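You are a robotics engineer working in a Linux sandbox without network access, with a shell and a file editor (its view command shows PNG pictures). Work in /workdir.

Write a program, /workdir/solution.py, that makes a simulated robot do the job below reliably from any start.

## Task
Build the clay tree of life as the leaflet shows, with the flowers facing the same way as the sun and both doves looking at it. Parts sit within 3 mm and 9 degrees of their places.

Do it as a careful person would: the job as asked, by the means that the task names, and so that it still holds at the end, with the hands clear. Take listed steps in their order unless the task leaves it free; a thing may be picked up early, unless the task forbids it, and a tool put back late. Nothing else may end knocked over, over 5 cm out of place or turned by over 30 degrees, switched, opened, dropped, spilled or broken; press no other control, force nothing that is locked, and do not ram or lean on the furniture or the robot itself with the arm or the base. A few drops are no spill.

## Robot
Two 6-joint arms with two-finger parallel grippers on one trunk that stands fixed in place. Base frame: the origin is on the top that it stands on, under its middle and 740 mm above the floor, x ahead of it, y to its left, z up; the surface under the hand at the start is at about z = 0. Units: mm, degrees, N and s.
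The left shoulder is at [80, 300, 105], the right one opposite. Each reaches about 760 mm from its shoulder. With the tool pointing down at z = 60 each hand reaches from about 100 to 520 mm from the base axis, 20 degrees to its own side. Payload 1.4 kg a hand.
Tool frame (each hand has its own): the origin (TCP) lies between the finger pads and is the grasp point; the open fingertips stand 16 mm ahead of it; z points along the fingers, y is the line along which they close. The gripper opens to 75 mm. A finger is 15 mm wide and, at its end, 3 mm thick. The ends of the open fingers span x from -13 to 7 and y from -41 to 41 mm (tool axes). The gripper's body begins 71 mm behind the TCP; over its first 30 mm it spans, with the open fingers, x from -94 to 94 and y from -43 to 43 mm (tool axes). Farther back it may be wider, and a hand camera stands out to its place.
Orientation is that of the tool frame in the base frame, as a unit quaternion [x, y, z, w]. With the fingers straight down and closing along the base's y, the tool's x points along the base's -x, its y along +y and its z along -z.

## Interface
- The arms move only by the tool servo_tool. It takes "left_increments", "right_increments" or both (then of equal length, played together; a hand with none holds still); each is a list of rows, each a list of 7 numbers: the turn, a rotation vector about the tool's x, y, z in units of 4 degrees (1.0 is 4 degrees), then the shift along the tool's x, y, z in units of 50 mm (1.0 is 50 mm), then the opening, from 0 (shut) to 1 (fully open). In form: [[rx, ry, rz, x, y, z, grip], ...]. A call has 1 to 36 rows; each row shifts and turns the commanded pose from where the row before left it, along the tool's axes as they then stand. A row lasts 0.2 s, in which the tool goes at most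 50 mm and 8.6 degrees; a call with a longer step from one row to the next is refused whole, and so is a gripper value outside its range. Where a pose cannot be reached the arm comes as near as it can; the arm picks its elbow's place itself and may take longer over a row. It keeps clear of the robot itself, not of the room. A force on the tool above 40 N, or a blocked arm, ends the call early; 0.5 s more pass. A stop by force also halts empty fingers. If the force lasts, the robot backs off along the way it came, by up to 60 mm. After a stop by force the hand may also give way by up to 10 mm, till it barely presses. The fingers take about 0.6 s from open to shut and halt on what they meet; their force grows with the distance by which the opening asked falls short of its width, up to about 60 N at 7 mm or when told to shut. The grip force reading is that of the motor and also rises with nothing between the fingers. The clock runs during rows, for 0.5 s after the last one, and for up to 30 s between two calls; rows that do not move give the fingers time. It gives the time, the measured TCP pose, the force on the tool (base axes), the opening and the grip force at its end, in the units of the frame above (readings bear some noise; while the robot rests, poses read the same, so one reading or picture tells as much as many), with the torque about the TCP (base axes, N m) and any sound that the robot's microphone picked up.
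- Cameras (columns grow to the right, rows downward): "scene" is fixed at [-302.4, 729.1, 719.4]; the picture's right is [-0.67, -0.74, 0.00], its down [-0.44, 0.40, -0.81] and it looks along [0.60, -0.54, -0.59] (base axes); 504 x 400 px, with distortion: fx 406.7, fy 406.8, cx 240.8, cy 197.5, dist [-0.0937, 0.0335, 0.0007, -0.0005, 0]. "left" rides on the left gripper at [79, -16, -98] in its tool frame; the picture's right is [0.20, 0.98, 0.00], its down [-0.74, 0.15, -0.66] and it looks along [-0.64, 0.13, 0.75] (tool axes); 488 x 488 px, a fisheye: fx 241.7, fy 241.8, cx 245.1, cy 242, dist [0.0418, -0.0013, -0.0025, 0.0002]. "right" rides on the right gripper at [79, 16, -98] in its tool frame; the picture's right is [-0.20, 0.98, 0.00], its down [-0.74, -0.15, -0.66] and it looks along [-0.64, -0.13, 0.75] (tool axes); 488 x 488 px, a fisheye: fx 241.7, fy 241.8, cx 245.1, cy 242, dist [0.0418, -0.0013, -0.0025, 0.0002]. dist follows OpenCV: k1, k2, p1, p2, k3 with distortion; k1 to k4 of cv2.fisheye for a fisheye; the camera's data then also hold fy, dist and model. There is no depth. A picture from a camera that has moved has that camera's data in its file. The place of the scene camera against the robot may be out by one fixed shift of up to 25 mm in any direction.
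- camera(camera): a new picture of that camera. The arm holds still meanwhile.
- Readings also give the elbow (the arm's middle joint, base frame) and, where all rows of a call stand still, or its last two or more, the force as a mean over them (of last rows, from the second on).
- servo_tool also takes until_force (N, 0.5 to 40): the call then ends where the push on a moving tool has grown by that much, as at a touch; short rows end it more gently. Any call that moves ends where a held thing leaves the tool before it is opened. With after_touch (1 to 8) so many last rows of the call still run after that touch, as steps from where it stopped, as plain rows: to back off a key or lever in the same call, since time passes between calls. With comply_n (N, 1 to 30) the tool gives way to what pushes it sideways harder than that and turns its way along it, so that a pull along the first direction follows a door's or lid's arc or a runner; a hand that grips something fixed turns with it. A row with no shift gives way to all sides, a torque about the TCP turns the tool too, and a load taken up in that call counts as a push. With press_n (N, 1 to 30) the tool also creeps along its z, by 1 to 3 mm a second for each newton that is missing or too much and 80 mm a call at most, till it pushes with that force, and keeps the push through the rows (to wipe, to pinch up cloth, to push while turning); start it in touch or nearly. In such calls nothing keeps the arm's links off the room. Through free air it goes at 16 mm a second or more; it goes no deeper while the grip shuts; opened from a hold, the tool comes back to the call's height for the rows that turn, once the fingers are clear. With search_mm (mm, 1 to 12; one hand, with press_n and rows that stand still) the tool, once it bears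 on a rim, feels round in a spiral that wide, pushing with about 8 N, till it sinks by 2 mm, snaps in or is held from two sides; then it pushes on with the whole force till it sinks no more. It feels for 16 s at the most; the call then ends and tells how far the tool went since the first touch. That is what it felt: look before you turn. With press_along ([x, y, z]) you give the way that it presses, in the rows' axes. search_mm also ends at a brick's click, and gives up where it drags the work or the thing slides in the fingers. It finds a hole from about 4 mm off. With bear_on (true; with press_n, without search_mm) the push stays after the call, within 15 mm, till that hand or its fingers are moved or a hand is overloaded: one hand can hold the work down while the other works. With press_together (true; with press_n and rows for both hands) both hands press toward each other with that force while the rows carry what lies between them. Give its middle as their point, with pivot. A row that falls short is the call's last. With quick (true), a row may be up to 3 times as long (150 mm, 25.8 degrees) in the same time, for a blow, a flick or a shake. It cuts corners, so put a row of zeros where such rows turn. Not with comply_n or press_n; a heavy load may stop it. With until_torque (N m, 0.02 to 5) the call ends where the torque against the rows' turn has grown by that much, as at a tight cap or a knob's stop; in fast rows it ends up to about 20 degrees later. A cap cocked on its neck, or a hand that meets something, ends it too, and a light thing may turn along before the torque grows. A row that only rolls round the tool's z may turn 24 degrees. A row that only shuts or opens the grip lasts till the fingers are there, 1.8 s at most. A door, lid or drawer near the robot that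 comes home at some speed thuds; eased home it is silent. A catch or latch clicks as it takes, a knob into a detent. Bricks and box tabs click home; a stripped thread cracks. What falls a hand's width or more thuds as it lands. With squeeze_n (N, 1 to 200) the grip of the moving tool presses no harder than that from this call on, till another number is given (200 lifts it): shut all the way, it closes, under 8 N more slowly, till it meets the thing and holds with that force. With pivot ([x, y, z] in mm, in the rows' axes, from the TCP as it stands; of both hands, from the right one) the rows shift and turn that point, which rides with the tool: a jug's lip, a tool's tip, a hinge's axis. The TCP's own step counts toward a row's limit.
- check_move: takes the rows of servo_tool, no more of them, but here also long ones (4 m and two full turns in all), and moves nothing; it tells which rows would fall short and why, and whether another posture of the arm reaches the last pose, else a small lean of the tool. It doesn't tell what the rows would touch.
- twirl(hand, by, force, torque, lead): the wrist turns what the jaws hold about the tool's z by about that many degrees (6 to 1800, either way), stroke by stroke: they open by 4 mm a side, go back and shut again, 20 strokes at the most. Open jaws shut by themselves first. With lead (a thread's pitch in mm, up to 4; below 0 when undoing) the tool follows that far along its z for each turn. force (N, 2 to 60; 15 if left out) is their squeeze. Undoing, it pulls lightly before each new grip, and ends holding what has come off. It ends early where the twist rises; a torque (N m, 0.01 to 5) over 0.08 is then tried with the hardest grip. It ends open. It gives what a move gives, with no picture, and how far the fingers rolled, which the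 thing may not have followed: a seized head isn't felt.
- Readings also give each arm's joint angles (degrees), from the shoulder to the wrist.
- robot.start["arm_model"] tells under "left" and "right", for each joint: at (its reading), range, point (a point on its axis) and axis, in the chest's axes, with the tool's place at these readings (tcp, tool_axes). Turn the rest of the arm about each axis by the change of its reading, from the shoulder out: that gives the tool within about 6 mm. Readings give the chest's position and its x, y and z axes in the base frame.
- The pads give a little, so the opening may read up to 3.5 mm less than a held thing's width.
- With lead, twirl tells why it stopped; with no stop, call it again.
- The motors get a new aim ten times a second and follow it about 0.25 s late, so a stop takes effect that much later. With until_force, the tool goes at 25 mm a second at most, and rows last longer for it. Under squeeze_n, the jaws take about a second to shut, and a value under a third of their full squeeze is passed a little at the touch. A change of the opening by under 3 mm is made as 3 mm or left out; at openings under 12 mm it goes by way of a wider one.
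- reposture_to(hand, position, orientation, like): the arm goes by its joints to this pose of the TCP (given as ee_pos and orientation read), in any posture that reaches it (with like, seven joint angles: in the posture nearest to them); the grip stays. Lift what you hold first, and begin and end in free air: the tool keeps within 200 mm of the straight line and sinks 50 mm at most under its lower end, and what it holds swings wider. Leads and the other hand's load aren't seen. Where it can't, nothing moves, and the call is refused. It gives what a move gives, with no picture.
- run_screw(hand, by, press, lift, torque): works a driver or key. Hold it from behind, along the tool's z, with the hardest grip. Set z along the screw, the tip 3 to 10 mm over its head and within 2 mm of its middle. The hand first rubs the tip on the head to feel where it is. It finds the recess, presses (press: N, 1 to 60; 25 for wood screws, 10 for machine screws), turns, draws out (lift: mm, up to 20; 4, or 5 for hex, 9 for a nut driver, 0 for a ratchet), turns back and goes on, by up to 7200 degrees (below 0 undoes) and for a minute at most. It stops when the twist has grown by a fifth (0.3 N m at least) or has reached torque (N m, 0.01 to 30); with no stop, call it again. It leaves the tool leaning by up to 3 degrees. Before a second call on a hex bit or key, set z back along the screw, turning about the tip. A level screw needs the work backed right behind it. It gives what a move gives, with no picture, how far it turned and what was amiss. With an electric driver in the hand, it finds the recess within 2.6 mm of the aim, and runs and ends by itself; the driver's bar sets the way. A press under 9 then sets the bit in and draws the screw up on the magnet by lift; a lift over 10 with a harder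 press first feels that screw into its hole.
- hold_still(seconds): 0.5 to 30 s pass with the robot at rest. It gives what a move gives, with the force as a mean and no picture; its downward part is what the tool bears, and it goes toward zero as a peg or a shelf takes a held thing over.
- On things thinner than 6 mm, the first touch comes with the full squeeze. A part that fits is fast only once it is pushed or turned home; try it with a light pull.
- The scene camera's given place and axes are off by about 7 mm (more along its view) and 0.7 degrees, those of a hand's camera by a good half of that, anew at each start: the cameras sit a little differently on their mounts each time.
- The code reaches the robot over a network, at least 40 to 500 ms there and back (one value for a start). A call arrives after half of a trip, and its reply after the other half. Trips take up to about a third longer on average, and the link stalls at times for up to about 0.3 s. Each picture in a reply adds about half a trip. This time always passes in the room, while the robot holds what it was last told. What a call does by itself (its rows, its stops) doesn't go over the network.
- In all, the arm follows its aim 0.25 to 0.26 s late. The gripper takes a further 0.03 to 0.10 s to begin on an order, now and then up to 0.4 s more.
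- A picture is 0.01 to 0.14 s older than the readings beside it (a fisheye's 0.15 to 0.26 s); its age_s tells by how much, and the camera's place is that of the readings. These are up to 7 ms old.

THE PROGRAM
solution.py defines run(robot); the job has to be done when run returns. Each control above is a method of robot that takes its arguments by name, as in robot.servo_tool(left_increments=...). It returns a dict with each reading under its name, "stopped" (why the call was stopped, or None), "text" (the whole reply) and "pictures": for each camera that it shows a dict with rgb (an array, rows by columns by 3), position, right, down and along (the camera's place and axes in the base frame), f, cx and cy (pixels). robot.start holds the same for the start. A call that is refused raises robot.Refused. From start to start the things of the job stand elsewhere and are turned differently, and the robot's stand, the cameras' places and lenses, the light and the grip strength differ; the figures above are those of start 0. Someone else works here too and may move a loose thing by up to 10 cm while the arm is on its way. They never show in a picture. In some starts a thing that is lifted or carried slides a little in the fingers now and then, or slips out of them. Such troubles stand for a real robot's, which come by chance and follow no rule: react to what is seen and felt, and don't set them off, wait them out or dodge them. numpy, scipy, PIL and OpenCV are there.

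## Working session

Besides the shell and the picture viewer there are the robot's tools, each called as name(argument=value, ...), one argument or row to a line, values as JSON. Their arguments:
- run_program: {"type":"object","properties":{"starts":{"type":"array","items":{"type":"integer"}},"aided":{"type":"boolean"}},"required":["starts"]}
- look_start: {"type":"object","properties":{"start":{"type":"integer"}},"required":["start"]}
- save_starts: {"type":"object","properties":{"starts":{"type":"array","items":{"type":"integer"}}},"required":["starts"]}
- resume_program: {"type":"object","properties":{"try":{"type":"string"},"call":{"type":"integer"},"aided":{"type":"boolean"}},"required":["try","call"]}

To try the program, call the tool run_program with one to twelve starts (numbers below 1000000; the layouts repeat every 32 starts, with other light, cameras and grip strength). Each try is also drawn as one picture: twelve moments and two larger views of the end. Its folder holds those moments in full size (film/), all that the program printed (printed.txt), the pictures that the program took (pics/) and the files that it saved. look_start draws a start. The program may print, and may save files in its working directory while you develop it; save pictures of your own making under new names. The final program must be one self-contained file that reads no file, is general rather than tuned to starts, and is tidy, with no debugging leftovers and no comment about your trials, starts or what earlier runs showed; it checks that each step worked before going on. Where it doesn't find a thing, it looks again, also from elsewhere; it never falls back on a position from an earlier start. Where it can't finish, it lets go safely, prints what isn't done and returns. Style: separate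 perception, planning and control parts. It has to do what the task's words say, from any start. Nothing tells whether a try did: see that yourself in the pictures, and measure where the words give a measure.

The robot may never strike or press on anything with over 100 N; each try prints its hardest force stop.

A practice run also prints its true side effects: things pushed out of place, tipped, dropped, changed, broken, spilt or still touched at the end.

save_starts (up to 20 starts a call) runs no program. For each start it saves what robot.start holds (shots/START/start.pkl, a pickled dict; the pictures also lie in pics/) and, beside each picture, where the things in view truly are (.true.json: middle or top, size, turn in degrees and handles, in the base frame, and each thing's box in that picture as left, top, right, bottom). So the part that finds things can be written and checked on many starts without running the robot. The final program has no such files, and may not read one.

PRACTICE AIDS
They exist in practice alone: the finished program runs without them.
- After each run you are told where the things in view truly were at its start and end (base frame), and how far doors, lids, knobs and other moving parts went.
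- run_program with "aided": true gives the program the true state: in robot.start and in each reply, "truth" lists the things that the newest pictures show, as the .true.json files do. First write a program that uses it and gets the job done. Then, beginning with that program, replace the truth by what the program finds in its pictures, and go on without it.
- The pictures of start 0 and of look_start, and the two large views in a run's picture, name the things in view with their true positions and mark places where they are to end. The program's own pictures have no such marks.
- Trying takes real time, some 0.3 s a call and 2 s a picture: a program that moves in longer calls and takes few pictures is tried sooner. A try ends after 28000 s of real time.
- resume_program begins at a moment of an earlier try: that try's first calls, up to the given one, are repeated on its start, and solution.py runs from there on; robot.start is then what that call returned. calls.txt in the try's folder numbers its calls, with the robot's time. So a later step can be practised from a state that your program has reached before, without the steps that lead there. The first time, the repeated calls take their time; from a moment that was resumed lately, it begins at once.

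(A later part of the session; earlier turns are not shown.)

```bash
cd /workdir; cat tmp/hooks.py; for s in 75 69; do echo == $s; awk '/FILL candle/{c++} c==1' runs/038_start$s/log.txt | head -75 | cut -c1-220; done
```

```text
# ---- development hooks ----
import pickle, time, traceback, os
np.set_printoptions(precision=1, suppress=True, linewidth=200)
_LOG = open('log.txt', 'w', buffering=1)
_N = {'look': 0, 'call': 0, 'time': 0, 'place': None, 'b': None}
def say(*a, loud=False):
    print(_N['call'], *a, file=_LOG)
    if loud: print(*a)
def _v(a, d=1): return ','.join(f'{x:.{d}f}' for x in a)
def _short(n): return ''.join(w[:2] for w in n.split())
def _overlay(eyes, sc=2):
    names, d = eyes.draw(eyes.belief); p = eyes.picture
    im = cv2.resize((255*(p.rgb[:, :, ::-1]/255)**0.8).astype(np.uint8), None, fx=sc, fy=sc, interpolation=cv2.INTER_CUBIC)
    for i, n in enumerate(names):
        c = d.contour(i, 2.5)
        for q in p.pixels(transform(d.local[i], c.points)): cv2.circle(im, tuple(np.int32(((q+.5)*sc-.5)*16)), 10, (0, 255, 0) if n in eyes.fits else (255, 0, 255), -1, cv2.LINE_AA, 4)
    return im[::-1, ::-1]
class _Robot:
    def __init__(s, r): s.r = r; s.start = r.start
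    def __getattr__(s, k):
        f = getattr(s.r, k)
        if k == 'Refused': return f
        def g(*a, **kw):
            if k == 'servo_tool' and _N.get('drop') is not None:
                key = next(x for x in kw if x.endswith('increments')); rows = kw[key]
                if _N['drop'] < len(rows):
                    n = _N.pop('drop'); w = min(1, (_N['b'].arms[key[:-11]].width+14)/75)
                    out = f(**{key: rows[:n]+[r[:6]+[w] for r in (rows[n:]+[[0]*7]*3)[:3]]}); _N['call'] += 1
                    say('NOTE dropped at', out[key[:-10]+'ee_pos'], 'thud' in out['text'], loud=True)
                    s.r.hold_still(seconds=2); out = f(**{key: [[0]*7]*6}); _N['call'] += 2
                    return dict(out, stopped='dropped')
                _N['drop'] -= len(rows)
            out = f(*a, **kw); _N['call'] += 1; _N['time'] = out.get('time', _N['time']); _N['reply'] = out
            if out.get('stopped') or 'out of reach' in out['text'] or 'thud' in out['text'] or 'sound' in out['text']:
                say('REPLY', out.get('stopped'), [l for l in out['text'].split('\n') if not l.startswith(('left_', 'right_', 'time', 'chest'))])
            return out
        return g
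def _state(b):
    if b is None: return None
    return dict(belief={k: v for k, v in vars(b.belief).items() if k not in ('arms', 'kind', '_frames')}, kind={n: k.name for n, k in b.belief.kind.items()},
                imprints={n: vars(i) for n, i in _N['eyes'].imprints.items() if b.belief.parent[n] in b.arms}, eyes={k: v for k, v in vars(_N['eyes']).items() if k not in ('belief', 'picture', 'fits', 'imprints')}, planner={k: v for k, v in vars(b.planner).items() if k != 'belief'},
                arms={s: a.opening for s, a in b.arms.items()})
def _wrap(cls, name, before=None, after=None):
    f = getattr(cls, name)
    def g(self, *a, **k):
        if before: before(self, *a, **k)
        try: out = f(self, *a, **k)
        except Trouble as t:
            if not getattr(t, 'said', 0): say('TROUBLE in', name, t, loud=True); t.said = 1
            raise
        if after: after(self, out, *a, **k)
        return out
    setattr(cls, name, g)
def _pre_absorb(e, side, data, width, focus=()):
    _N['eyes'] = e; _N['look'] += 1; os.makedirs('looks', exist_ok=True)
    pickle.dump((_state(_N['b']), side, data, width, focus), open(f"looks/{_N['look']:03d}.pkl", 'wb')); _N['t0'] = time.process_time()
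def _post_absorb(e, out, side, data, width, focus=()):
    say('look', _N['look'], side[0], *(['absent', out] if out else []), ' '.join(f"{_short(n)}:{100*f.edges:.0f}/{100*f.paint:.0f}" for n, f in e.fits.items() if not focus or n in focus or (_N['place'] and e.belief.kind.get(n) is KINDS.get(_N['place'].holder))), _rel(side), _truth(e, focus))
    cv2.imwrite(f"looks/{_N['look']:03d}.jpg", _overlay(e))
def _truth(e, focus):
    things = (_N.get('reply') or {}).get('truth'); b = e.belief; out = []
    if isinstance(things, dict): things = things.get('things')
    if not things or not focus or not _N['place']: return ''
    for n in (focus[0], b.only(_N['place'].holder)):
        if n in b.kind:
            pts = b.kind[n].loose.points; c = transform(b.pose(n), (pts.min(0)+pts.max(0))/2)
            t = min(things, key=lambda t: np.linalg.norm(t.get('centre', [1e4]*3)-c)+50*(b.kind[n].name.split()[-1] not in t['name']))
            out.append(f"T[{_short(n)} {_v(t['centre']-c)} tilt {t['tilt']}/{lean(b.pose(n)):.1f} yaw {wrap(t['yaw']-heading(b.pose(n)), 90):.1f}]")
    return ' '.join(out)
def _rel(side):
    if _N['b'] is None: return ''
    b, place = _N['b'].belief, _N['place']; n = b.held_by(side)
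    if not n or place is None: return ''
    k = b.kind[n]; r = inverse(b.pose(b.only(place.holder)) @ place.local) @ b.pose(n); tip = transform(r, (0, 0, k.tip)) - (0, 0, k.tip + place.depth)
    if np.linalg.norm(tip[:2]) > 40: return f'inhand {_v(b.local[n][:3, 3])}'
    return f'tip {_v(tip)} lean {_v(np.degrees(r[:2, 2]))} yaw {wrap(heading(r), 90):.1f} inhand {_v(b.local[n][:3, 3])} sd {b.tip_doubt(n):.1f}'
def _post_play(arm, out, poses, *a, **k):
    r = _N['reply']; s = arm.side
    say('  ', s[0], *([] if 'tip' in _rel(s) and len(poses) == 1 else [len(poses), _v(arm.belief.pose(s)[:3, 3])]), 'lag', _v(arm.command[:3, 3]-arm.reading[:3, 3]), 'F', _v(r[s+'_ft_force'], 0), 'w', arm.width, _rel(s).split('inhand')[0])
def _post_choose(p, plan, *a, **k):
    if plan: h = plan.hold; say('PLAN', plan.name, plan.side, np.round(plan.grip.point), 'yaw %.0f pitch %.0f' % (np.degrees(np.arctan2(-h[0, 1], h[1, 1])), np.degrees(np.arcsin(-h[2, 0]))), 'spin', plan.spin, 'score %.2f' % plan.score)
def _pre_fill(b, place):
    _N['place'] = place; say('FILL', place.kind, place.local[:3, 3], 'time', _N['time'])
    pickle.dump((_state(b), _N['steps'].index(place.local.tobytes()+place.kind.encode())), open(f"state_{_N['call']}.pkl", 'wb'))
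def _post_survey(b, out):
    for n in b.belief.kind: say(n, b.belief.pose(n)[:3, 3], round(heading(b.belief.pose(n))), b.eyes.votes[n], *['on'] * (b.belief.parent[n] is not None))
def _post_release(c, out, place, spin, left):
    t = twist_between(place.local, c.belief.local[c.name]); say('PLACED', c.name, t[:3], np.degrees(t[3:]), 'holder', np.degrees(rotvec(c.belief.local[c.belief.only(place.holder)])), '' if out else 'BAD', loud=not out)
_wrap(Eyes, 'absorb', _pre_absorb, _post_absorb)
_wrap(Eyes, 'find', None, lambda e, out, name, *a: out and say('found', name, e.belief.pose(name)[:3, 3], round(heading(e.belief.pose(name))), 'lean %.0f' % lean(e.belief.pose(name)), '%.2f %.2f' % e.fits[name][3:]))
_wrap(Eyes, '_commit', lambda e, trial, seen, jolted: jolted and say('NOTE jolt', _N.get('cmp'), *[n+' '+_v(twist_between(e.belief.local[n], trial.local[n])*[1, 1, 1, 57, 57, 57]) for n in jolted]))
_wrap(Belief, 'forget', lambda b, name: say('forget', name))
_wrap(Arm, 'play', None, _post_play)
_wrap(Planner, 'choose', None, _post_choose)
_wrap(Builder, 'fill', _pre_fill)
_wrap(Imprint, 'compare', None, lambda s, out, p, d: _N.update(cmp=f'{out[0]} {out[1]:.2f}'))
_wrap(Belief, 'touch', lambda b, n, *a: say('NOTE touch', _rel(b.parent[n])), lambda b, out, n, *a: say('touched', _rel(b.parent[n])))
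_wrap(Scout, 'survey', lambda s: say('survey'), _post_survey)
_wrap(Scout, 'inspect', lambda s, a: say('inspect'), lambda s, out, a: say('inspected', {_short(n): s.eyes.votes[n] for n in s.belief.kind}))
_wrap(Carrier, 'release', lambda *a: say('release'), _post_release)
_wrap(Carrier, 'push_home', lambda *a: say('push_home'), lambda c, out, place, path: say('LEFT %.1f' % out, 'origin', _v(c.sight_line(place)[0])))
_wrap(Carrier, 'put_back', lambda c, place=None: (say('NOTE put_back', loud=True), _N.update(keep=_N['place'], place=None)), lambda *a: _N.update(place=_N['keep']))
for _m in ('pick', 'plug', 'thread', 'line_up', 'lower', 'dip', 'feel_rim', 'find_again', 'approach', 'watch'): _wrap(Carrier, _m, lambda *a, _m=_m, **k: _m != 'watch' and say(_m))
def _arm_drop(c, place, *a):
    done = _N.setdefault('dropped', set()); key = place.local.tobytes()
    if DROP and key not in done and place.holder:
        done.add(key); _N['drop'] = DROP if type(DROP) is int else int(np.random.default_rng().integers(*DROP))
_wrap(Carrier, 'approach', _arm_drop)
_wrap(Scout, 'search', lambda *a: say('NOTE search'))
_wrap(Planner, 'restore', None, lambda p, out, name: say('NOTE restore', name, *([out[0].side, '%.2f' % out[0].score, _v(out[1].local[:3, 3]), _v(out[1].local[:3, 2], 2)] if out else []), loud=True))
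_wrap(Scout, 'seek', lambda *a: say('NOTE seek'))
_wrap(Arm, 'travel'); _wrap(Arm, 'reach')
def run(robot):
    t0 = time.time(); rb = _Robot(robot); steps = STEPS
    _N['look'] = 0; _N['steps'] = [p.local.tobytes()+p.kind.encode() for p in leaflet()]
    if RESUME:
        import base64, zlib
        first, (state, step), _N['call'] = pickle.loads(zlib.decompress(base64.b64decode(RESUME)))
        now = rb.start; rb.start = first
    b = _N['b'] = Builder(rb)
    pickle.dump(rb.start, open('start.pkl', 'wb'))
    if RESUME:
        vars(b.belief).update(state['belief']); b.belief.kind = {n: KINDS[k] for n, k in state['kind'].items()}; b.belief._frames = {}
        vars(b.scout.eyes).update(state['eyes']); vars(b.planner).update(state['planner'])
        for s, a in b.arms.items(): a.opening = state['arms'][s]; a.reading = a.command = b.belief.readings[s]; a.width = now.get(s+'_grip_width', a.opening)
        b.scout.survey = lambda: delattr(b.scout, 'survey'); steps = steps or range(step, len(_N['steps']))
    if steps is not None:
        all_steps = leaflet(); globals()['leaflet'] = lambda: [all_steps[k] for k in steps]
    if FELL:
        b.busy = b.arms['left']; _b = b.build
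        def _s(): delattr(b.scout, 'survey'); b.scout.search(b.busy, np.array(FELL))
        b.scout.survey = _s
    if RESUME: Planner.note_table = lambda s: None
    try: b.build()
    except Exception: say(traceback.format_exc()); print(traceback.format_exc().splitlines()[-1])
    print('calls', _N['call'], 'looks', _N['look'], 'real %.0f' % (time.time()-t0), 'cpu %.0f' % time.process_time())
== 75
237 FILL candle [  0.  123.2  33.3] time 516.3
237 PLAN candle 2 right [ 0  0 56] yaw 60 pitch 40 spin 15 score -0.46
237 pick
239    r 41 363.1,-338.1,107.6 lag 0.0,0.3,-4.3 F -0,0,-0 w 29.2 
240 look 61 r ca2:89/100 grbo1:64/77  
241    r 1 363.9,-335.4,83.9 lag -0.9,-2.1,-0.6 F 1,-0,0 w 29.2 
242    r 1 362.6,-338.1,82.9 lag 0.1,0.6,0.4 F -1,-0,-1 w 29.2 
243 look 62 r ca2:79/100 grbo1:76/80  
244    r 1 362.0,-338.3,62.3 lag 0.8,0.6,1.1 F 0,0,0 w 29.2 
245    r 1 363.7,-337.8,62.6 lag -0.9,0.1,0.7 F 1,-0,0 w 29.2 
246    r 1 362.6,-337.7,63.3 lag 0.2,0.1,-0.0 F 1,-0,-0 w 29.2 
247 look 63 r ca2:88/100 grbo1:68/76  
248    r 0 362.6,-337.6,63.3 lag 0.1,-0.0,-0.4 F 1,1,-0 w 12.9 
249 look 64 r ca2:59/85 do1:74/82 yefl1:73/87 fo1:78/77 grbo1:70/78 do2:74/85 blfl1:77/84 ca1:85/100 yefl2:60/82  
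250    r 1 362.1,-339.2,95.6 lag 0.4,1.3,-0.2 F -0,0,-0 w 12.9 
251 look 65 r ca2:65/92 grbo1:73/80 inhand 34.1,-0.1,47.4 
251 plug
251 approach
253    r 48 213.4,200.8,166.7 lag 1.0,1.8,-1.3 F -0,-0,0 w 12.9 tip 0.8,-0.7,26.5 lean -4.9,-4.6 yaw 15.2 
254 look 66 r ca2:64/88 grbo1:88/93 tip -0.2,-1.1,26.9 lean -4.9,-4.6 yaw 15.3 inhand 34.1,-0.2,47.4 sd 1.1 
254 dip
254 line_up
255    r lag -0.2,-1.8,0.8 F 1,-0,0 w 12.9 tip 1.8,3.2,4.5 lean -4.9,-4.9 yaw 15.1 
256    r lag 0.4,-0.9,2.7 F 1,1,-0 w 12.9 tip 0.9,2.0,2.7 lean -4.8,-4.6 yaw 15.2 
257    r lag 0.1,0.2,-0.3 F 1,2,0 w 12.9 tip 1.4,1.6,5.8 lean -4.9,-5.2 yaw 14.9 
258 look 67 r ca2:57/86 grbo1:86/95 tip 0.5,1.7,5.2 lean -4.9,-5.2 yaw 15.0 inhand 34.1,-0.2,47.4 sd 1.1 
258 lower
259    r lag 0.4,-0.3,-2.8 F 0,-2,-0 w 12.9 tip 1.4,1.9,5.4 lean -5.3,-5.1 yaw 14.8 
260    r lag -1.7,0.3,0.1 F 0,0,-0 w 12.9 tip 3.3,1.1,0.0 lean -4.9,-4.9 yaw 14.7 
261    r lag -1.1,-0.2,-0.1 F 1,1,1 w 12.9 tip 2.6,1.5,-1.1 lean -5.0,-4.9 yaw 14.7 
262    r lag -1.9,0.4,-0.5 F 0,0,2 w 12.9 tip 3.4,1.0,-1.8 lean -5.0,-4.9 yaw 14.7 
263    r lag -1.3,-0.4,-0.4 F 0,2,2 w 12.9 tip 2.8,1.9,-3.1 lean -5.0,-5.1 yaw 14.7 
264    r lag -0.7,-0.6,-0.9 F 0,1,2 w 12.9 tip 2.2,2.2,-3.9 lean -4.9,-5.2 yaw 14.7 
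265    r lag -3.0,-4.1,-4.0 F -1,-3,-0 w 12.9 tip 3.1,1.3,-4.0 lean -0.7,-0.3 yaw 15.0 
265 push_home
266    r lag -4.0,-7.1,-7.6 F 0,-0,5 w 12.9 tip 3.1,1.2,-4.5 lean -0.6,-0.2 yaw 14.7 
267    r lag -4.4,-10.7,-11.1 F -1,-2,5 w 12.9 tip 2.6,1.6,-5.8 lean -0.5,-0.2 yaw 14.8 
268    r lag -4.4,-10.6,-12.0 F -1,1,8 w 12.9 tip 2.6,1.6,-6.0 lean -0.6,-0.3 yaw 14.7 
269    r lag -4.6,-13.6,-15.2 F 0,0,9 w 12.9 tip 2.2,1.6,-7.0 lean -0.7,-0.6 yaw 14.8 
270    r lag -5.1,-13.8,-16.0 F 0,-0,11 w 12.9 tip 2.7,2.0,-7.2 lean -0.8,-0.8 yaw 14.9 
271    r lag -2.0,-2.9,-3.9 F 0,1,4 w 12.9 tip 2.5,3.2,-4.3 lean -0.7,-1.1 yaw 14.8 
272 look 68 r absent ['candle 2'] grbo1:86/90 tip 2.4,2.2,0.3 lean -1.7,-2.9 yaw 14.8 inhand 34.1,-0.2,47.4 sd 1.1 
272 LEFT 16.4 origin 2.4,2.2,15.0
273    r lag -0.6,-1.3,0.2 F -1,-2,-2 w 12.9 tip 0.8,1.5,6.7 lean -0.3,-0.2 yaw 14.9 
273 feel_rim
273 line_up
274    r lag 0.4,-0.0,2.3 F -1,-1,-0 w 12.9 tip 3.6,-1.6,5.6 lean 0.2,0.0 yaw 14.7 
275    r lag -0.4,0.6,0.4 F -1,-0,-1 w 12.9 tip 4.4,-2.3,7.6 lean 0.1,0.1 yaw 14.9 
276 look 69 r ca2:48/87 grbo1:89/94 tip 3.9,-0.6,4.2 lean 1.0,1.7 yaw 14.9 inhand 34.1,-0.2,47.4 sd 1.1 
277    r lag 0.8,2.0,1.5 F 1,2,1 w 12.9 tip 3.3,-4.3,6.5 lean 0.3,0.6 yaw 15.2 
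278    r lag -0.5,0.2,-1.4 F -1,-3,-1 w 12.9 tip 4.8,-1.7,9.4 lean 0.0,-0.1 yaw 15.1 
279    r lag 0.4,-0.5,-1.2 F -0,0,0 w 12.9 tip 3.8,-1.0,9.2 lean -0.0,-0.1 yaw 15.1 
280    r lag -0.1,-0.1,0.3 F 2,1,0 w 12.9 tip 4.4,-1.6,7.7 lean -0.0,0.1 yaw 15.1 
281 look 70 r ca2:42/86 grbo1:88/93 tip 5.4,-2.0,7.9 lean -0.1,0.0 yaw 14.9 inhand 34.1,-0.2,47.4 sd 1.1 
281 lower
282    r lag 0.1,0.1,-0.4 F 0,2,2 w 12.9 tip 4.3,-1.6,5.4 lean -0.2,-0.1 yaw 15.0 
283    r lag -0.2,0.2,0.8 F 1,2,2 w 12.9 tip 4.4,-1.9,2.7 lean -0.0,0.1 yaw 15.0 
284    r lag -0.4,-0.3,-0.6 F 1,1,1 w 12.9 tip 4.7,-1.4,2.5 lean -0.1,0.0 yaw 15.0 
285    r lag -0.6,-0.8,-0.8 F -1,0,1 w 12.9 tip 4.9,-0.7,1.3 lean -0.1,-0.2 yaw 15.0 
286    r lag -0.9,-1.5,-0.0 F 0,2,2 w 12.9 tip 5.2,0.2,-1.0 lean -0.1,-0.3 yaw 15.0 
287    r lag -0.4,-2.1,-0.7 F -0,1,2 w 12.9 tip 4.7,0.9,-1.8 lean -0.2,-0.4 yaw 15.1 
288    r lag -1.3,-2.1,-1.6 F 1,2,4 w 12.9 tip 5.8,1.1,-2.4 lean -0.3,-0.6 yaw 14.9 
289    r lag -1.8,-1.9,-3.0 F 1,1,3 w 12.9 tip 6.3,0.9,-2.5 lean -0.3,-0.6 yaw 14.9 
290    r lag -1.2,-5.1,-4.3 F -0,-2,0 w 12.9 tip 4.9,0.6,-2.3 lean -0.3,-0.2 yaw 14.9 
291 look 71 r ca2:42/87 grbo1:85/87 tip 5.8,-0.3,-0.0 lean -0.8,-1.6 yaw 14.8 inhand 34.3,-0.3,48.3 sd 2.5 
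291 NOTE touch tip 5.8,-0.3,-0.0 lean -0.8,-1.6 yaw 14.8 inhand 34.3,-0.3,48.3 sd 2.5
291 touched tip 5.8,-0.3,-0.0 lean -0.8,-1.6 yaw 14.8 inhand 34.3,-0.3,48.2 sd 1.8
292    r lag -0.7,-1.9,-1.0 F -1,-2,-2 w 12.9 tip 4.9,0.7,7.9 lean -0.2,-0.4 yaw 14.9 
292 dip
292 line_up
293    r lag 0.1,1.6,2.3 F 0,2,0 w 12.9 tip -1.6,-0.8,3.0 lean 4.8,-4.1 yaw 15.0 
294    r lag -0.4,0.2,0.5 F 2,4,0 w 12.9 tip -1.2,1.1,4.9 lean 5.0,-4.8 yaw 15.2 
295 look 72 r ca2:67/87 grbo1:88/87 tip -1.3,2.6,1.3 lean 5.4,-3.3 yaw 15.1 inhand 34.0,-0.4,48.4 sd 1.7 
296    r lag 0.8,0.2,-0.3 F 1,2,1 w 12.9 tip -2.1,1.3,6.0 lean 5.0,-5.0 yaw 14.9 
297 look 73 r ca2:63/87 grbo1:89/90 tip -2.2,1.7,5.8 lean 5.0,-5.2 yaw 14.9 inhand 33.7,-0.4,48.5 sd 1.6 
== 69
245 FILL candle [  0.  123.2  33.3] time 552.6
245 PLAN candle 2 right [ 0  0 56] yaw 60 pitch 40 spin 15 score -0.50
245 pick
247    r 41 369.8,-355.8,107.2 lag 0.2,-0.0,-3.8 F 0,0,1 w 29.1 
248 look 60 r ca2:93/100 grbo1:68/78  
249    r 1 369.4,-355.5,82.8 lag 0.7,-0.4,0.6 F 0,-1,0 w 29.1 
250 look 61 r ca2:92/100 grbo1:77/80  
251    r 1 370.7,-355.8,62.9 lag -0.6,-0.1,0.5 F 0,0,1 w 29.1 
252 look 62 r ca2:90/100 grbo1:75/80  
253    r 0 370.4,-355.6,62.6 lag -0.4,-0.4,0.9 F 2,0,0 w 12.5 
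254 look 63 r do1:71/80 ca2:73/94 yefl1:75/89 grbo1:72/82 fo1:76/72 do2:78/87 blfl1:77/82 ca1:89/100 yefl2:59/76  
255    r 1 370.8,-356.5,93.6 lag -0.6,1.1,0.8 F 1,-1,1 w 12.5 
256 look 64 r ca2:78/95 grbo1:78/80 inhand 34.2,0.0,46.4 
256 plug
256 approach
258    r 51 226.3,204.3,167.6 lag 1.1,0.9,-3.2 F -1,-0,0 w 12.5 tip 0.7,0.3,28.3 lean -5.1,-4.8 yaw 15.4 
259 look 65 r ca2:61/93 grbo1:89/89 tip -0.5,0.5,29.1 lean -5.1,-4.8 yaw 15.6 inhand 34.3,-0.0,46.4 sd 1.1 
259 dip
259 line_up
260    r lag 1.5,-0.6,-1.2 F 0,-0,1 w 12.5 tip 0.3,2.0,6.5 lean -5.0,-5.0 yaw 15.2 
261    r lag -0.3,0.7,2.4 F 0,0,0 w 12.5 tip 1.8,0.6,3.1 lean -4.9,-4.8 yaw 15.0 
262    r lag 0.5,-0.7,0.3 F -0,-2,-0 w 12.5 tip 1.1,2.4,5.2 lean -5.0,-5.2 yaw 15.1 
263 look 66 r ca2:64/88 grbo1:84/94 tip 1.8,2.1,5.3 lean -5.2,-5.1 yaw 15.0 inhand 34.3,-0.1,46.4 sd 1.1 
263 lower
264    r lag -1.1,-0.4,-2.2 F -0,0,0 w 12.5 tip 2.5,2.0,4.6 lean -4.9,-5.0 yaw 14.7 
265    r lag 0.6,-0.3,0.9 F -1,-2,-1 w 12.5 tip 0.7,1.8,-1.0 lean -4.8,-5.0 yaw 14.7 
266    r lag -0.1,-0.8,0.8 F -1,-2,-0 w 12.5 tip 1.2,2.2,-2.1 lean -4.7,-4.9 yaw 14.8 
267    r lag -0.1,-0.4,0.8 F -0,1,0 w 12.5 tip 1.4,1.8,-3.2 lean -4.8,-4.8 yaw 14.7 
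268    r lag 0.0,-0.6,0.1 F 1,2,2 w 12.5 tip 1.3,2.0,-3.8 lean -4.8,-4.8 yaw 14.7 
269    r lag -0.2,-1.1,-0.7 F 0,-0,4 w 12.5 tip 1.5,2.6,-4.2 lean -4.8,-5.0 yaw 14.7 
270    r lag -2.4,-4.8,-4.2 F -1,-3,1 w 12.5 tip 2.1,2.3,-3.8 lean -0.5,-0.3 yaw 14.7 
270 push_home
271    r lag -3.4,-7.6,-6.5 F -0,0,6 w 12.5 tip 1.9,2.2,-4.8 lean -0.3,-0.2 yaw 14.8 
272    r lag -3.3,-7.8,-7.1 F -0,0,8 w 12.5 tip 1.8,2.4,-5.4 lean -0.3,-0.2 yaw 14.8 
273    r lag -5.3,-10.5,-10.5 F -0,-0,8 w 12.5 tip 2.9,2.2,-6.1 lean -0.2,-0.3 yaw 14.8 
274    r lag -4.9,-10.8,-10.8 F -0,-0,10 w 12.5 tip 2.5,2.7,-6.5 lean -0.3,-0.5 yaw 14.9 
275    r lag -5.1,-14.0,-14.0 F 0,-1,11 w 12.5 tip 1.8,3.2,-7.3 lean -0.2,-0.8 yaw 15.0 
276    r lag -5.4,-14.1,-14.6 F 0,0,11 w 12.5 tip 2.1,3.2,-7.5 lean -0.3,-0.8 yaw 15.0 
277    r lag -1.5,-4.0,-3.9 F 0,1,6 w 12.5 tip 1.5,4.3,-4.3 lean -0.3,-1.0 yaw 14.8 
278 look 67 r ca2:54/88 grbo1:86/90 tip 1.2,2.9,0.2 lean -1.0,-2.7 yaw 15.3 inhand 34.3,-0.1,46.4 sd 1.1 
278 LEFT 16.5 origin 1.2,2.9,14.9
279    r lag 0.2,-1.3,0.5 F -1,-2,-1 w 12.5 tip -0.5,1.7,6.4 lean 0.0,-0.4 yaw 15.1 
279 feel_rim
279 line_up
280    r lag -0.1,0.3,-0.8 F -1,-0,-0 w 12.5 tip 3.9,-2.1,8.7 lean 0.3,0.0 yaw 14.7 
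281 look 68 r ca2:52/88 grbo1:92/92 tip 3.8,-0.5,5.5 lean 0.9,1.6 yaw 14.7 inhand 34.3,-0.1,46.3 sd 1.0 
282    r lag 0.2,0.9,4.4 F 2,2,1 w 12.5 tip 3.8,-3.5,3.4 lean 0.3,0.9 yaw 14.6 
283    r lag -0.2,1.0,0.3 F 0,2,0 w 12.5 tip 4.6,-2.9,7.7 lean -0.2,0.2 yaw 15.0 
284 look 69 r ca2:48/88 grbo1:89/92 tip 4.8,-3.3,7.2 lean -0.2,0.3 yaw 14.9 inhand 34.3,-0.2,46.4 sd 1.0 
284 lower
285    r lag 0.1,0.5,-0.3 F 1,2,1 w 12.5 tip 4.1,-2.0,5.4 lean -0.1,-0.2 yaw 15.1 
286    r lag 0.2,0.0,-1.7 F 0,0,0 w 12.5 tip 4.0,-1.5,5.2 lean -0.1,-0.2 yaw 15.1 
287    r lag 0.3,-0.5,-3.0 F 0,0,1 w 12.5 tip 3.9,-0.8,5.1 lean -0.1,-0.4 yaw 15.1 
288    r lag -1.3,-2.1,-2.1 F 0,0,1 w 12.5 tip 4.4,-2.6,3.4 lean 0.2,0.3 yaw 15.0 
289 look 70 r ca2:55/88 grbo1:86/91 tip 4.1,-2.2,3.3 lean 0.2,0.4 yaw 15.1 inhand 34.2,-0.2,46.3 sd 2.3 
289 NOTE touch tip 4.1,-2.2,3.3 lean 0.2,0.4 yaw 15.1 inhand 34.2,-0.2,46.3 sd 2.3
289 touched tip 4.2,-2.0,0.0 lean 0.2,0.4 yaw 15.1 inhand 36.1,-0.2,49.0 sd 3.7
290    r lag -0.5,-1.3,-0.7 F -2,-3,-1 w 12.5 tip 4.8,-0.3,7.7 lean -0.0,-0.1 yaw 15.0 
290 dip
290 line_up
291    r lag -0.5,1.0,0.9 F 0,3,1 w 12.5 tip -0.5,0.1,4.5 lean 4.7,-4.6 yaw 15.1 
292    r lag -0.3,0.2,0.7 F -1,2,-0 w 12.5 tip -1.0,1.1,4.8 lean 4.8,-4.8 yaw 15.1 
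293 look 71 r ca2:49/91 grbo1:88/94 tip 0.6,4.7,5.1 lean 4.2,-6.8 yaw 15.0 inhand 32.6,-0.7,51.6 sd 2.3 
294    r lag -0.6,-1.5,-3.9 F -1,-2,-1 w 12.5 tip -0.6,4.0,9.8 lean 4.8,-6.0 yaw 15.1 
295    r lag 1.6,-0.0,-0.6 F -2,-1,-1 w 12.5 tip -3.1,1.4,6.1 lean 5.1,-4.8 yaw 15.1 
296    r lag -0.3,-0.7,-0.2 F -0,-2,-0 w 12.5 tip -1.3,2.1,5.7 lean 5.1,-4.9 yaw 15.0 
297 look 72 r ca2:58/89 grbo1:86/92 tip -0.6,2.9,6.2 lean 5.1,-4.7 yaw 14.9 inhand 31.8,-0.9,52.1 sd 1.9 
298    r lag 0.3,1.0,3.6 F 1,2,1 w 12.5 tip -2.0,-0.2,1.7 lean 5.3,-4.4 yaw 14.8 
299    r lag 0.9,0.8,0.7 F 0,0,-1 w 12.5 tip -2.5,0.5,4.8 lean 5.2,-4.8 yaw 14.9 
300    r lag 0.5,-0.2,-0.0 F 1,2,1 w 12.5 tip -1.9,2.1,5.7 lean 4.9,-5.4 yaw 14.9 
301 look 73 r ca2:65/88 grbo1:87/92 tip -0.9,2.0,5.4 lean 4.9,-5.2 yaw 15.0 inhand 31.4,-0.9,52.3 sd 1.7 
301 lower
302    r lag -0.7,0.0,-1.9 F 0,0,-1 w 12.5 tip -0.6,1.6,4.5 lean 4.8,-5.1 yaw 15.0 
303    r lag 0.3,0.6,-1.6 F -0,0,1 w 12.5 tip -1.9,0.6,1.5 lean 5.0,-4.7 yaw 15.0 
304    r lag -0.4,-2.7,-2.8 F -0,-1,0 w 12.5 tip -1.9,-1.5,-2.1 lean 5.1,-3.9 yaw 14.8 
```

```bash
cd /workdir; cat src/e_plan.py
```

```text
# ======================================================================
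# Planning
# ======================================================================

TILT, OFFSET, SLIDE = 7.0, 2.0, 28.0

Place = namedtuple('Place', 'kind holder local depth')
Plan = namedtuple('Plan', 'side name grip hold spin score')


def leaflet():
    """The places in the leaflet's order. Of two like places, the far one comes first.

    A place's depth is how far its part goes down from the first touch to its seat.
    """
    def pair(kind, holder, x, y, z=SOCKET_SEAT):
        return [Place(kind, holder, shift(k * x if not y else x, k * y, z), KINDS[kind].stem) for k in (1, -1)]

    def on_post(kind, z):
        return [Place(kind, 'foot', shift(z=FOOT_TOP + z), POST_TOP - FOOT_TOP - z)]

    doves = [Place('dove', 'crown', turn(z=yaw) @ shift(0, CROWN_ARM, SOCKET_SEAT), PEG) for yaw in (0, 180)]
    return (on_post('green bough', 0)
            + pair('apple', 'green bough', SHORT_ARM, 0) + pair('pink flower', 'green bough', 0, LONG_ARM)
            + pair('candle', 'green bough', 0, CUP_ARM, CUP_FLOOR)
            + on_post('bead', HUB) + on_post('teal bough', HUB + BEAD)
            + pair('yellow flower', 'teal bough', -TEAL_ARM[0], TEAL_ARM[1])
            + pair('blue flower', 'teal bough', TEAL_ARM[0], TEAL_ARM[1])
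            + on_post('bead', 2 * HUB + BEAD) + on_post('crown', 2 * HUB + 2 * BEAD) + doves)


def home(kind, at):
    """The place on its board from which a part is taken."""
    return Place(kind.name, None, at, FIGURE_BOARD - kind.rest - kind.tip if kind.stem else 0.0)


def opening_for(grip):
    return min(round(grip.width + 15), 75)


def segment_distance(points, start, end):
    share = np.clip((points - start) @ (end - start) / np.sum((end - start) ** 2), 0, 1)
    return np.linalg.norm(points - start - share[:, None] * (end - start), axis=1)


@lru_cache(None)
def hand_cloud(width):
    return np.vstack([Mesh(finger_skins(width)).cloud(3.5), Mesh(palm_skins(width)).cloud(7.0)])


class Room:
    """What one arm has to keep clear of; if it is `alone`, the other arm is taken to be at rest."""
    FAR, ARMS_APART = 25.0, 138.0

    def __init__(self, planner, side, without=None, alone=False):
        belief = planner.belief
        self.planner, self.belief, self.side, self.arm = planner, belief, side, belief.arms[side]
        clouds = [transform(belief.pose(name), kind.cloud) for name, kind in belief.kind.items()
                  if name != without and belief.parent[name] != side]
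        self.parts = cKDTree(np.vstack(clouds + [np.zeros((1, 3))]))
        self.bodies, self.links = [(np.zeros(3), np.array([0, 0, 700.0]), 60)], []
        for other, arm in belief.arms.items():
            self.bodies.append((arm.points[0] * (1, 1, 0), arm.points[0] + (0, 0, 60), 48))
            if other != side:
                tool = planner.rest(other) if alone else belief.pose(other)
                points = arm.place(arm.solve(tool)[0])[1]
                self.links = list(zip(points[:4], [*points[1:4], tool[:3, 3]]))

    def clearance(self, tool, joints, cloud):
        """The least distance from the arm, and from a cloud that rides on its tool, to anything else."""
        plain, links, _ = self.arm.place(joints)
        points, coarse = transform(tool, cloud), transform(tool, cloud[::4])
        forearm = np.vstack([np.linspace(links[2], links[3], 8), np.linspace(links[3], links[5], 4)])
        spine = np.vstack([forearm, np.linspace(links[5], transform(plain, (0, 0, 16)), 5)])
        shoulder = links[1] + 14 * unit(links[1] - links[2])
        to_upper_arm = segment_distance(transform(plain, cloud[::4]), shoulder, links[2])
        gaps = [self.parts.query(points, distance_upper_bound=self.FAR)[0].min(),
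                self.parts.query(forearm, distance_upper_bound=self.FAR + 42)[0].min() - 42,
                self.planner.headroom(points[points[:, 2] < 60] if points[:, 2].min() < 60 else coarse, coarse),
                np.min(to_upper_arm - np.where(cloud[::4, 0] > 30, 44, 50))]
        for start, end, radius in self.bodies:
            gaps += [segment_distance(coarse, start, end).min() - radius,
                     segment_distance(forearm, start, end).min() - radius - 42]
        for start, end in self.links:
            gaps += [segment_distance(coarse, start, end).min() - 75,
                     segment_distance(spine, start, end).min() - self.ARMS_APART]
        return min(self.FAR, *gaps)

    def in_sight(self, tool, point):
        """Whether the hand's camera would see a point past the other parts."""
        eye = (tool @ self.belief.local[self.side + ' camera'])[:3, 3]
        return self.parts.query(np.linspace(eye, point, 24), distance_upper_bound=6)[0].min() > 5


class Way:
    """A search for a clear way between two postures. Near its ends it may be as tight as they are."""
    LEVERS = np.array([430, 400, 350, 230, 200, 170])

    def __init__(self, room, cloud, first, last):
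        self.room, self.arm, self.cloud, self.first, self.last = room, room.arm, cloud, first, last
        self.ends = [(self.arm.place(joints)[0][:3, 3], self._gap(joints)[1] - 2) for joints in (first, last)]

    def _gap(self, joints):
        reading = self.arm.place(joints)[0]
        tool = ArmError.correct(self.arm, reading, self.room.belief.errors[self.room.side])[0]
        return reading[:3, 3], self.room.clearance(tool, joints, self.cloud)

    def _free(self, joints, margin):
        point, gap = self._gap(joints)
        return gap >= min(margin, *(least + np.linalg.norm(point - end) / 10 for end, least in self.ends))

    def _fill(self, *knots):
        """Joint angles in even steps from knot to knot."""
        path = []
        for start, end in zip(knots, knots[1:]):
            count = int(np.ceil(np.max(np.abs(end - start) * self.LEVERS) / 16))
            path += [start + (end - start) * (k + 1) / count for k in range(count)]
        return path or [knots[-1]]

    def through(self, knots, margin):
        """The path through these postures if it is clear, else None."""
        path = self._fill(*knots)
        order = np.argsort(np.arange(len(path)) % 4, kind='stable')
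        return path if all(self._free(path[k], margin) for k in order) else None

    def explore(self, margin):
        """Grows trees of clear paths from both ends until they meet."""
        rng, trees = np.random.default_rng(0), ([[self.first]], [[self.last]])

        def grow(tree, aim, most):
            branch = min(tree, key=lambda branch: np.linalg.norm((branch[-1] - aim) * self.LEVERS))
            steps = list(takewhile(lambda joints: self._free(joints, margin), self._fill(branch[-1], aim)[:most]))
            tree += [branch + [joints] for joints in steps[::-3]]
            return branch + steps[-1:]

        for side in (0, 1) * 400:
            aim = self.first + rng.random() * (self.last - self.first) + rng.normal(size=6) * 170 / self.LEVERS
            own = grow(trees[side], self.arm.within_limits(aim), 6)
            other = grow(trees[1 - side], own[-1], None)
            if np.allclose(own[-1], other[-1]):
                return self._shorten((own + other[-2::-1])[::1 - 2 * side], margin)
        return None

    def _shorten(self, knots, margin):
        kept, at = [knots[0]], 0
        while at < len(knots) - 1:
            at = next(k for k in range(len(knots) - 1, at, -1)
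                      if k == at + 1 or self.through([knots[at], knots[k]], margin))
            kept.append(knots[at])
        return self._fill(*kept)


class Planner:
    """Chooses grips, leans, viewpoints and paths."""

    def __init__(self, belief):
        self.belief, self.boards, self.limits, self.shunned = belief, np.zeros((0, 4)), {}, []
        self.lens = {side: Mesh(lens_skins(belief.local[side + ' camera'])).cloud(3.5) for side in belief.arms}

    def note_table(self):
        """Boards lie under the parts that are laid out; what stands beyond the farthest ones is unknown."""
        belief = self.belief
        self.boards = np.array([(*belief.pose(name)[:2, 3], belief.kind[name].radius + 30, belief.kind[name].rest)
                                for name in belief.laid_out()]).reshape(-1, 4)
        points = np.vstack([transform(belief.pose(name), belief.kind[name].sparse) for name in belief.kind])
        self.limits = {sign: points[sign * points[:, 1] > 0, 0].max(initial=400) + 10 for sign in (1, -1)}

    def headroom(self, low, coarse):
        on_board = np.linalg.norm(low[:, None, :2] - self.boards[:, :2], axis=2) < self.boards[:, 2]
        gap = np.min(low[:, 2] - np.max(on_board * self.boards[:, 3], 1, initial=0))
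        for sign, limit in self.limits.items():
            beyond = coarse[sign * coarse[:, 1] > 120]
            gap = np.min(limit + 0.6 * beyond[:, 2] - beyond[:, 0], initial=gap)
        return gap

    def cloud(self, side, width, load=False):
        """The hand with its camera, and with what it holds, in the tool's frame. The heavy parts may slide far."""
        clouds = [hand_cloud(round(width)), self.lens[side]]
        held = self.belief.held_by(side)
        if load and held:
            at, kind = self.belief.local[held], self.belief.kind[held]
            clouds += [transform(at, kind.cloud), transform(at @ shift(z=0 if kind.stem else -SLIDE), kind.sparse)]
        return np.vstack(clouds)

    def joints(self, side, tool):
        return self.belief.arms[side].solve(self.belief.reading_for(side, tool))

    def seat(self, place):
        return self.belief.pose(self.belief.only(place.holder)) @ place.local

    def ease(self, room, tool, cloud, rise):
        """Rates a pose and the way straight up from it, by joint margins and clearance: 0 (won't do) to 1."""
        if min(room.arm.solve(shift(z=z) @ tool)[1] for z in (0, rise)) < -8:
            return 0.0
        (low, margin), (high, high_margin) = (self.joints(room.side, shift(z=z) @ tool) for z in (0, rise))
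        margin, gap = min(margin, high_margin), room.FAR
        for share in (0, 0.5, 1):
            if margin > 0 and gap > 3:
                gap = min(gap, room.clearance(shift(z=share * rise) @ tool, low + share * (high - low), cloud))
        troubles = sum(side == room.side and np.all(np.less(gap_between(bad, tool), (25, 13)))
                       for side, bad in self.shunned)
        return np.tanh(max(margin, 0) / 7) * np.tanh(max(gap - 3, 0) / 6) * 0.2 ** troubles

    def holds(self, kind, grips, side):
        """The ways of gripping a kind of part in which the open hand is clear of it."""
        own = cKDTree(kind.cloud)
        for grip in grips:
            cloud = self.cloud(side, opening_for(grip))
            for pitch, yaw in product(grip.pitches, grip.yaws):
                hold = shift(*grip.point) @ tool_down(yaw, pitch) @ shift(2, 0, -grip.reach)
                if own.query(transform(hold, cloud), distance_upper_bound=4)[0].min() > 3.5:
                    yield grip, yaw, pitch, hold

    def shun(self, side, tool):
        """Notes a pose that has given trouble."""
        self.shunned.append((side, tool))

    def choose(self, place, names):
        """The best arm, part and grip for a place, or None."""
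        kind, seat, plans = KINDS[place.kind], self.seat(place), []
        for side in self.belief.arms:
            rooms, placings = {name: Room(self, side, name, True) for name in names}, {}
            for (grip, yaw, pitch, hold), name in product(self.holds(kind, kind.grips, side), rooms):
                cloud, picking = self.cloud(side, opening_for(grip)), None
                way = np.linalg.norm(self.belief.pose(name)[:2, 3] - self.belief.arms[side].points[0, :2])
                for spin in range(-180, 180, kind.period or 15) if kind.period < 360 else [0]:
                    key = grip.point, pitch, (yaw, spin) if kind.period > 90 else wrap(yaw + spin)
                    if key not in placings:
                        placings[key] = self.ease(rooms[name], seat @ turn(z=spin) @ hold, cloud, place.depth + 8)
                    if placings[key] and picking is None:
                        at = self.belief.pose(name)
                        picking = (self.ease(rooms[name], at @ hold, cloud, 40)
                                   * (1 if rooms[name].in_sight(at @ hold, transform(at, grip.point)) else 0.5))
                    if placings[key] and picking:
                        cost = (abs(pitch - grip.best) / 60 + abs(spin) / {0: 1500, 90: 900}.get(kind.period, 150)
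                                + way / 2000)
                        plans.append(Plan(side, name, grip, hold, spin, np.log(picking * placings[key]) - cost))
        return max(plans, key=lambda plan: plan.score, default=None)

    def _free_places(self, room, kind, lying):
        """Places on a part's board, each with its cost. One that leans a little rights itself when let go.

        A toppled part can also be laid down again with its bottom away from the robot, which makes it easy to take.
        """
        turns = [(yaw, tilt, abs(tilt) / 20 + abs(wrap(yaw, kind.period or 1)) / 60)
                 for yaw, tilt in product(range(-180, 180, 30), (0, 20, -20) if lying else (0,))]
        for (x, y, _, top), (yaw, tilt, cost) in product(self.boards, turns + [(180, lying, 4)] * bool(lying)):
            at = shift(x, y) @ turn(z=yaw) @ turn(y=tilt)
            at[2, 3] = top - transform(at, kind.cloud)[:, 2].min()
            if top == kind.rest and room.parts.query(transform(at, kind.sparse), distance_upper_bound=20)[0].min() > 15:
                yield Place(kind.name, None, at, 0.0), cost

    def restore(self, name):
        """The best plan and place for standing a part up, or turning it handily, on its board; or None."""
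        kind, at, options = self.belief.kind[name], self.belief.pose(name), []
        lying, grips = kind.fall if kind.fall and lean(at) > 45 else (0, kind.grips)
        for side in self.belief.arms:
            room = Room(self, side, name, True)
            places = list(self._free_places(room, kind, lying))
            for grip, _, _, hold in self.holds(kind, grips, side):
                cloud = self.cloud(side, opening_for(grip))
                picking = self.ease(room, at @ hold, cloud, 40)
                for place, cost in places if picking else ():
                    placing = self.ease(room, place.local @ hold, cloud, 20)
                    if placing:
                        options.append((Plan(side, name, grip, hold, 0, np.log(picking * placing) - cost), place))
        return max(options, key=lambda option: option[0].score, default=None)

    def poised(self, place, spin, height, offset=(0, 0), tilt=(0, 0)):
        """A part's pose with its tip at a height above the first touch, set off sideways and leaning."""
        tip = KINDS[place.kind].tip
        return (self.seat(place) @ shift(*offset, tip + place.depth + height) @ turn(-tilt[1], tilt[0])
                @ turn(z=spin) @ shift(z=-tip))

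    def corners(self, side, place, spin, width):
        """The directions of the hole's corners toward which the held part may lean, the easiest first."""
        room, cloud = Room(self, side), self.cloud(side, width)
        hold = inverse(self.belief.local[self.belief.held_by(side)])
        corners = unit(list(product((1, -1), repeat=2)))
        ease = np.array([self.ease(room, self.poised(place, spin, -3, 5 * corner, TILT * corner) @ hold, cloud, 12)
                         for corner in corners])
        return [corners[k] for k in np.argsort(-ease) if ease[k] >= 0.5 * ease.max()]

    def _within_reach(self, side, tool, slack):
        return self.belief.arms[side].nearest(self.belief.reading_for(side, tool), slack)

    def _arches(self, side, goal, slack):
        """Postures by which to go up, over and down to a pose, the lowest first."""
        arm, start = self.belief.arms[side], self.belief.pose(side)
        lowest = min(start[2, 3], goal[2, 3])
        for rise, out in sorted(product(range(0, 260, 25), (0, 50, 100, -50)), key=lambda p: p[0] + 0.7 * abs(p[1])):
            up, down = ([self._within_reach(side, shift(z=np.clip(lowest + rise - end[2, 3], 0, most)) @ end, slack)
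                         for most in (30, None)] for end in (start, goal))
            middle = arm.place((up[1] + down[1]) / 2)[0]
            middle[:2, 3] += out * unit(middle[:2, 3] - arm.points[0, :2])
            yield *up, arm.within_limits(arm.solve(middle)[0], slack), *down[::-1]

    def route(self, side, goal, width, slack):
        """Readings along a clear way to a pose, with some slack to the joints' limits; None if there is none."""
        arm = self.belief.arms[side]
        first, last = arm.solve(self.belief.readings[side])[0], self._within_reach(side, goal, slack)
        way = Way(Room(self, side), self.cloud(side, width, load=True), first, last)
        arches = (way.through([first, *arch, last], margin)
                  for margin in (14, 8) for arch in self._arches(side, goal, slack))
        path = next(filter(None, arches), None) or way.explore(10) or way.explore(5)
        return path and [arm.place(joints)[0] for joints in path]

    def lookouts(self, side):
        """Poses from which an arm's camera sweeps its side of the table."""
        sign, shoulder = (1 if side == 'left' else -1), self.belief.arms[side].points[0]
        sweep = {'left': ((0, 280), (45, 250), (15, 220), (-35, 240)),
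                 'right': ((0, 280), (0, 210), (-25, 220), (-35, 310))}
        more = ((-10, 350), (-45, 270), (25, 310), (-62, 260), (60, 300), (-10, 200))
        return [shift(*shoulder[:2], 215) @ turn(z=sign * bearing) @ shift(reach) @ tool_down(0, 14)
                for bearing, reach in sweep[side] + more]

    def is_clear(self, side, tool, room=None):
        """Whether a pose is in reach and well away from everything, however far the fingers are open."""
        if self.belief.arms[side].solve(tool)[1] < -12:
            return False
        joints = self._within_reach(side, tool, 0.03)
        cloud = np.vstack([self.cloud(side, 75, load=True), hand_cloud(20)])
        return (room or Room(self, side)).clearance(tool, joints, cloud) > 22

    def rest(self, side):
        """Where an idle arm waits."""
        shoulder = self.belief.arms[side].points[0]
        return shift(*shoulder[:2], 200) @ turn(z=35 * np.sign(shoulder[1])) @ shift(340) @ tool_down(0, 18)

    def viewpoints(self, side, point, count):
        """Poses from which a point shows clear of the fingers: well apart, and the handiest first."""
        room, mount, options, chosen = Room(self, side), self.belief.local[side + ' camera'], [], []
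        yaws, pitches = range(-150, 180, 30), range(0, 60, 15)
        for yaw, pitch, distance, ahead in product(yaws, pitches, (200, 260, 320), (0.45, 0.8)):
            tool = tool_down(yaw, pitch)
            tool[:3, 3] = point - tool[:3, :3] @ transform(mount, distance * unit([0, -ahead, 1]))
            options.append((np.dot(gap_between(self.belief.pose(side), tool), (1, 2)) + 1.5 * distance, tool))
        for _, tool in sorted(options, key=lambda option: option[0]):
            if (len(chosen) < count and all(gap_between(tool, other)[0] > 50 for other in chosen)
                    and self.joints(side, tool)[1] > 2 and self.is_clear(side, tool, room)):
                chosen.append(tool)
        return chosen
```

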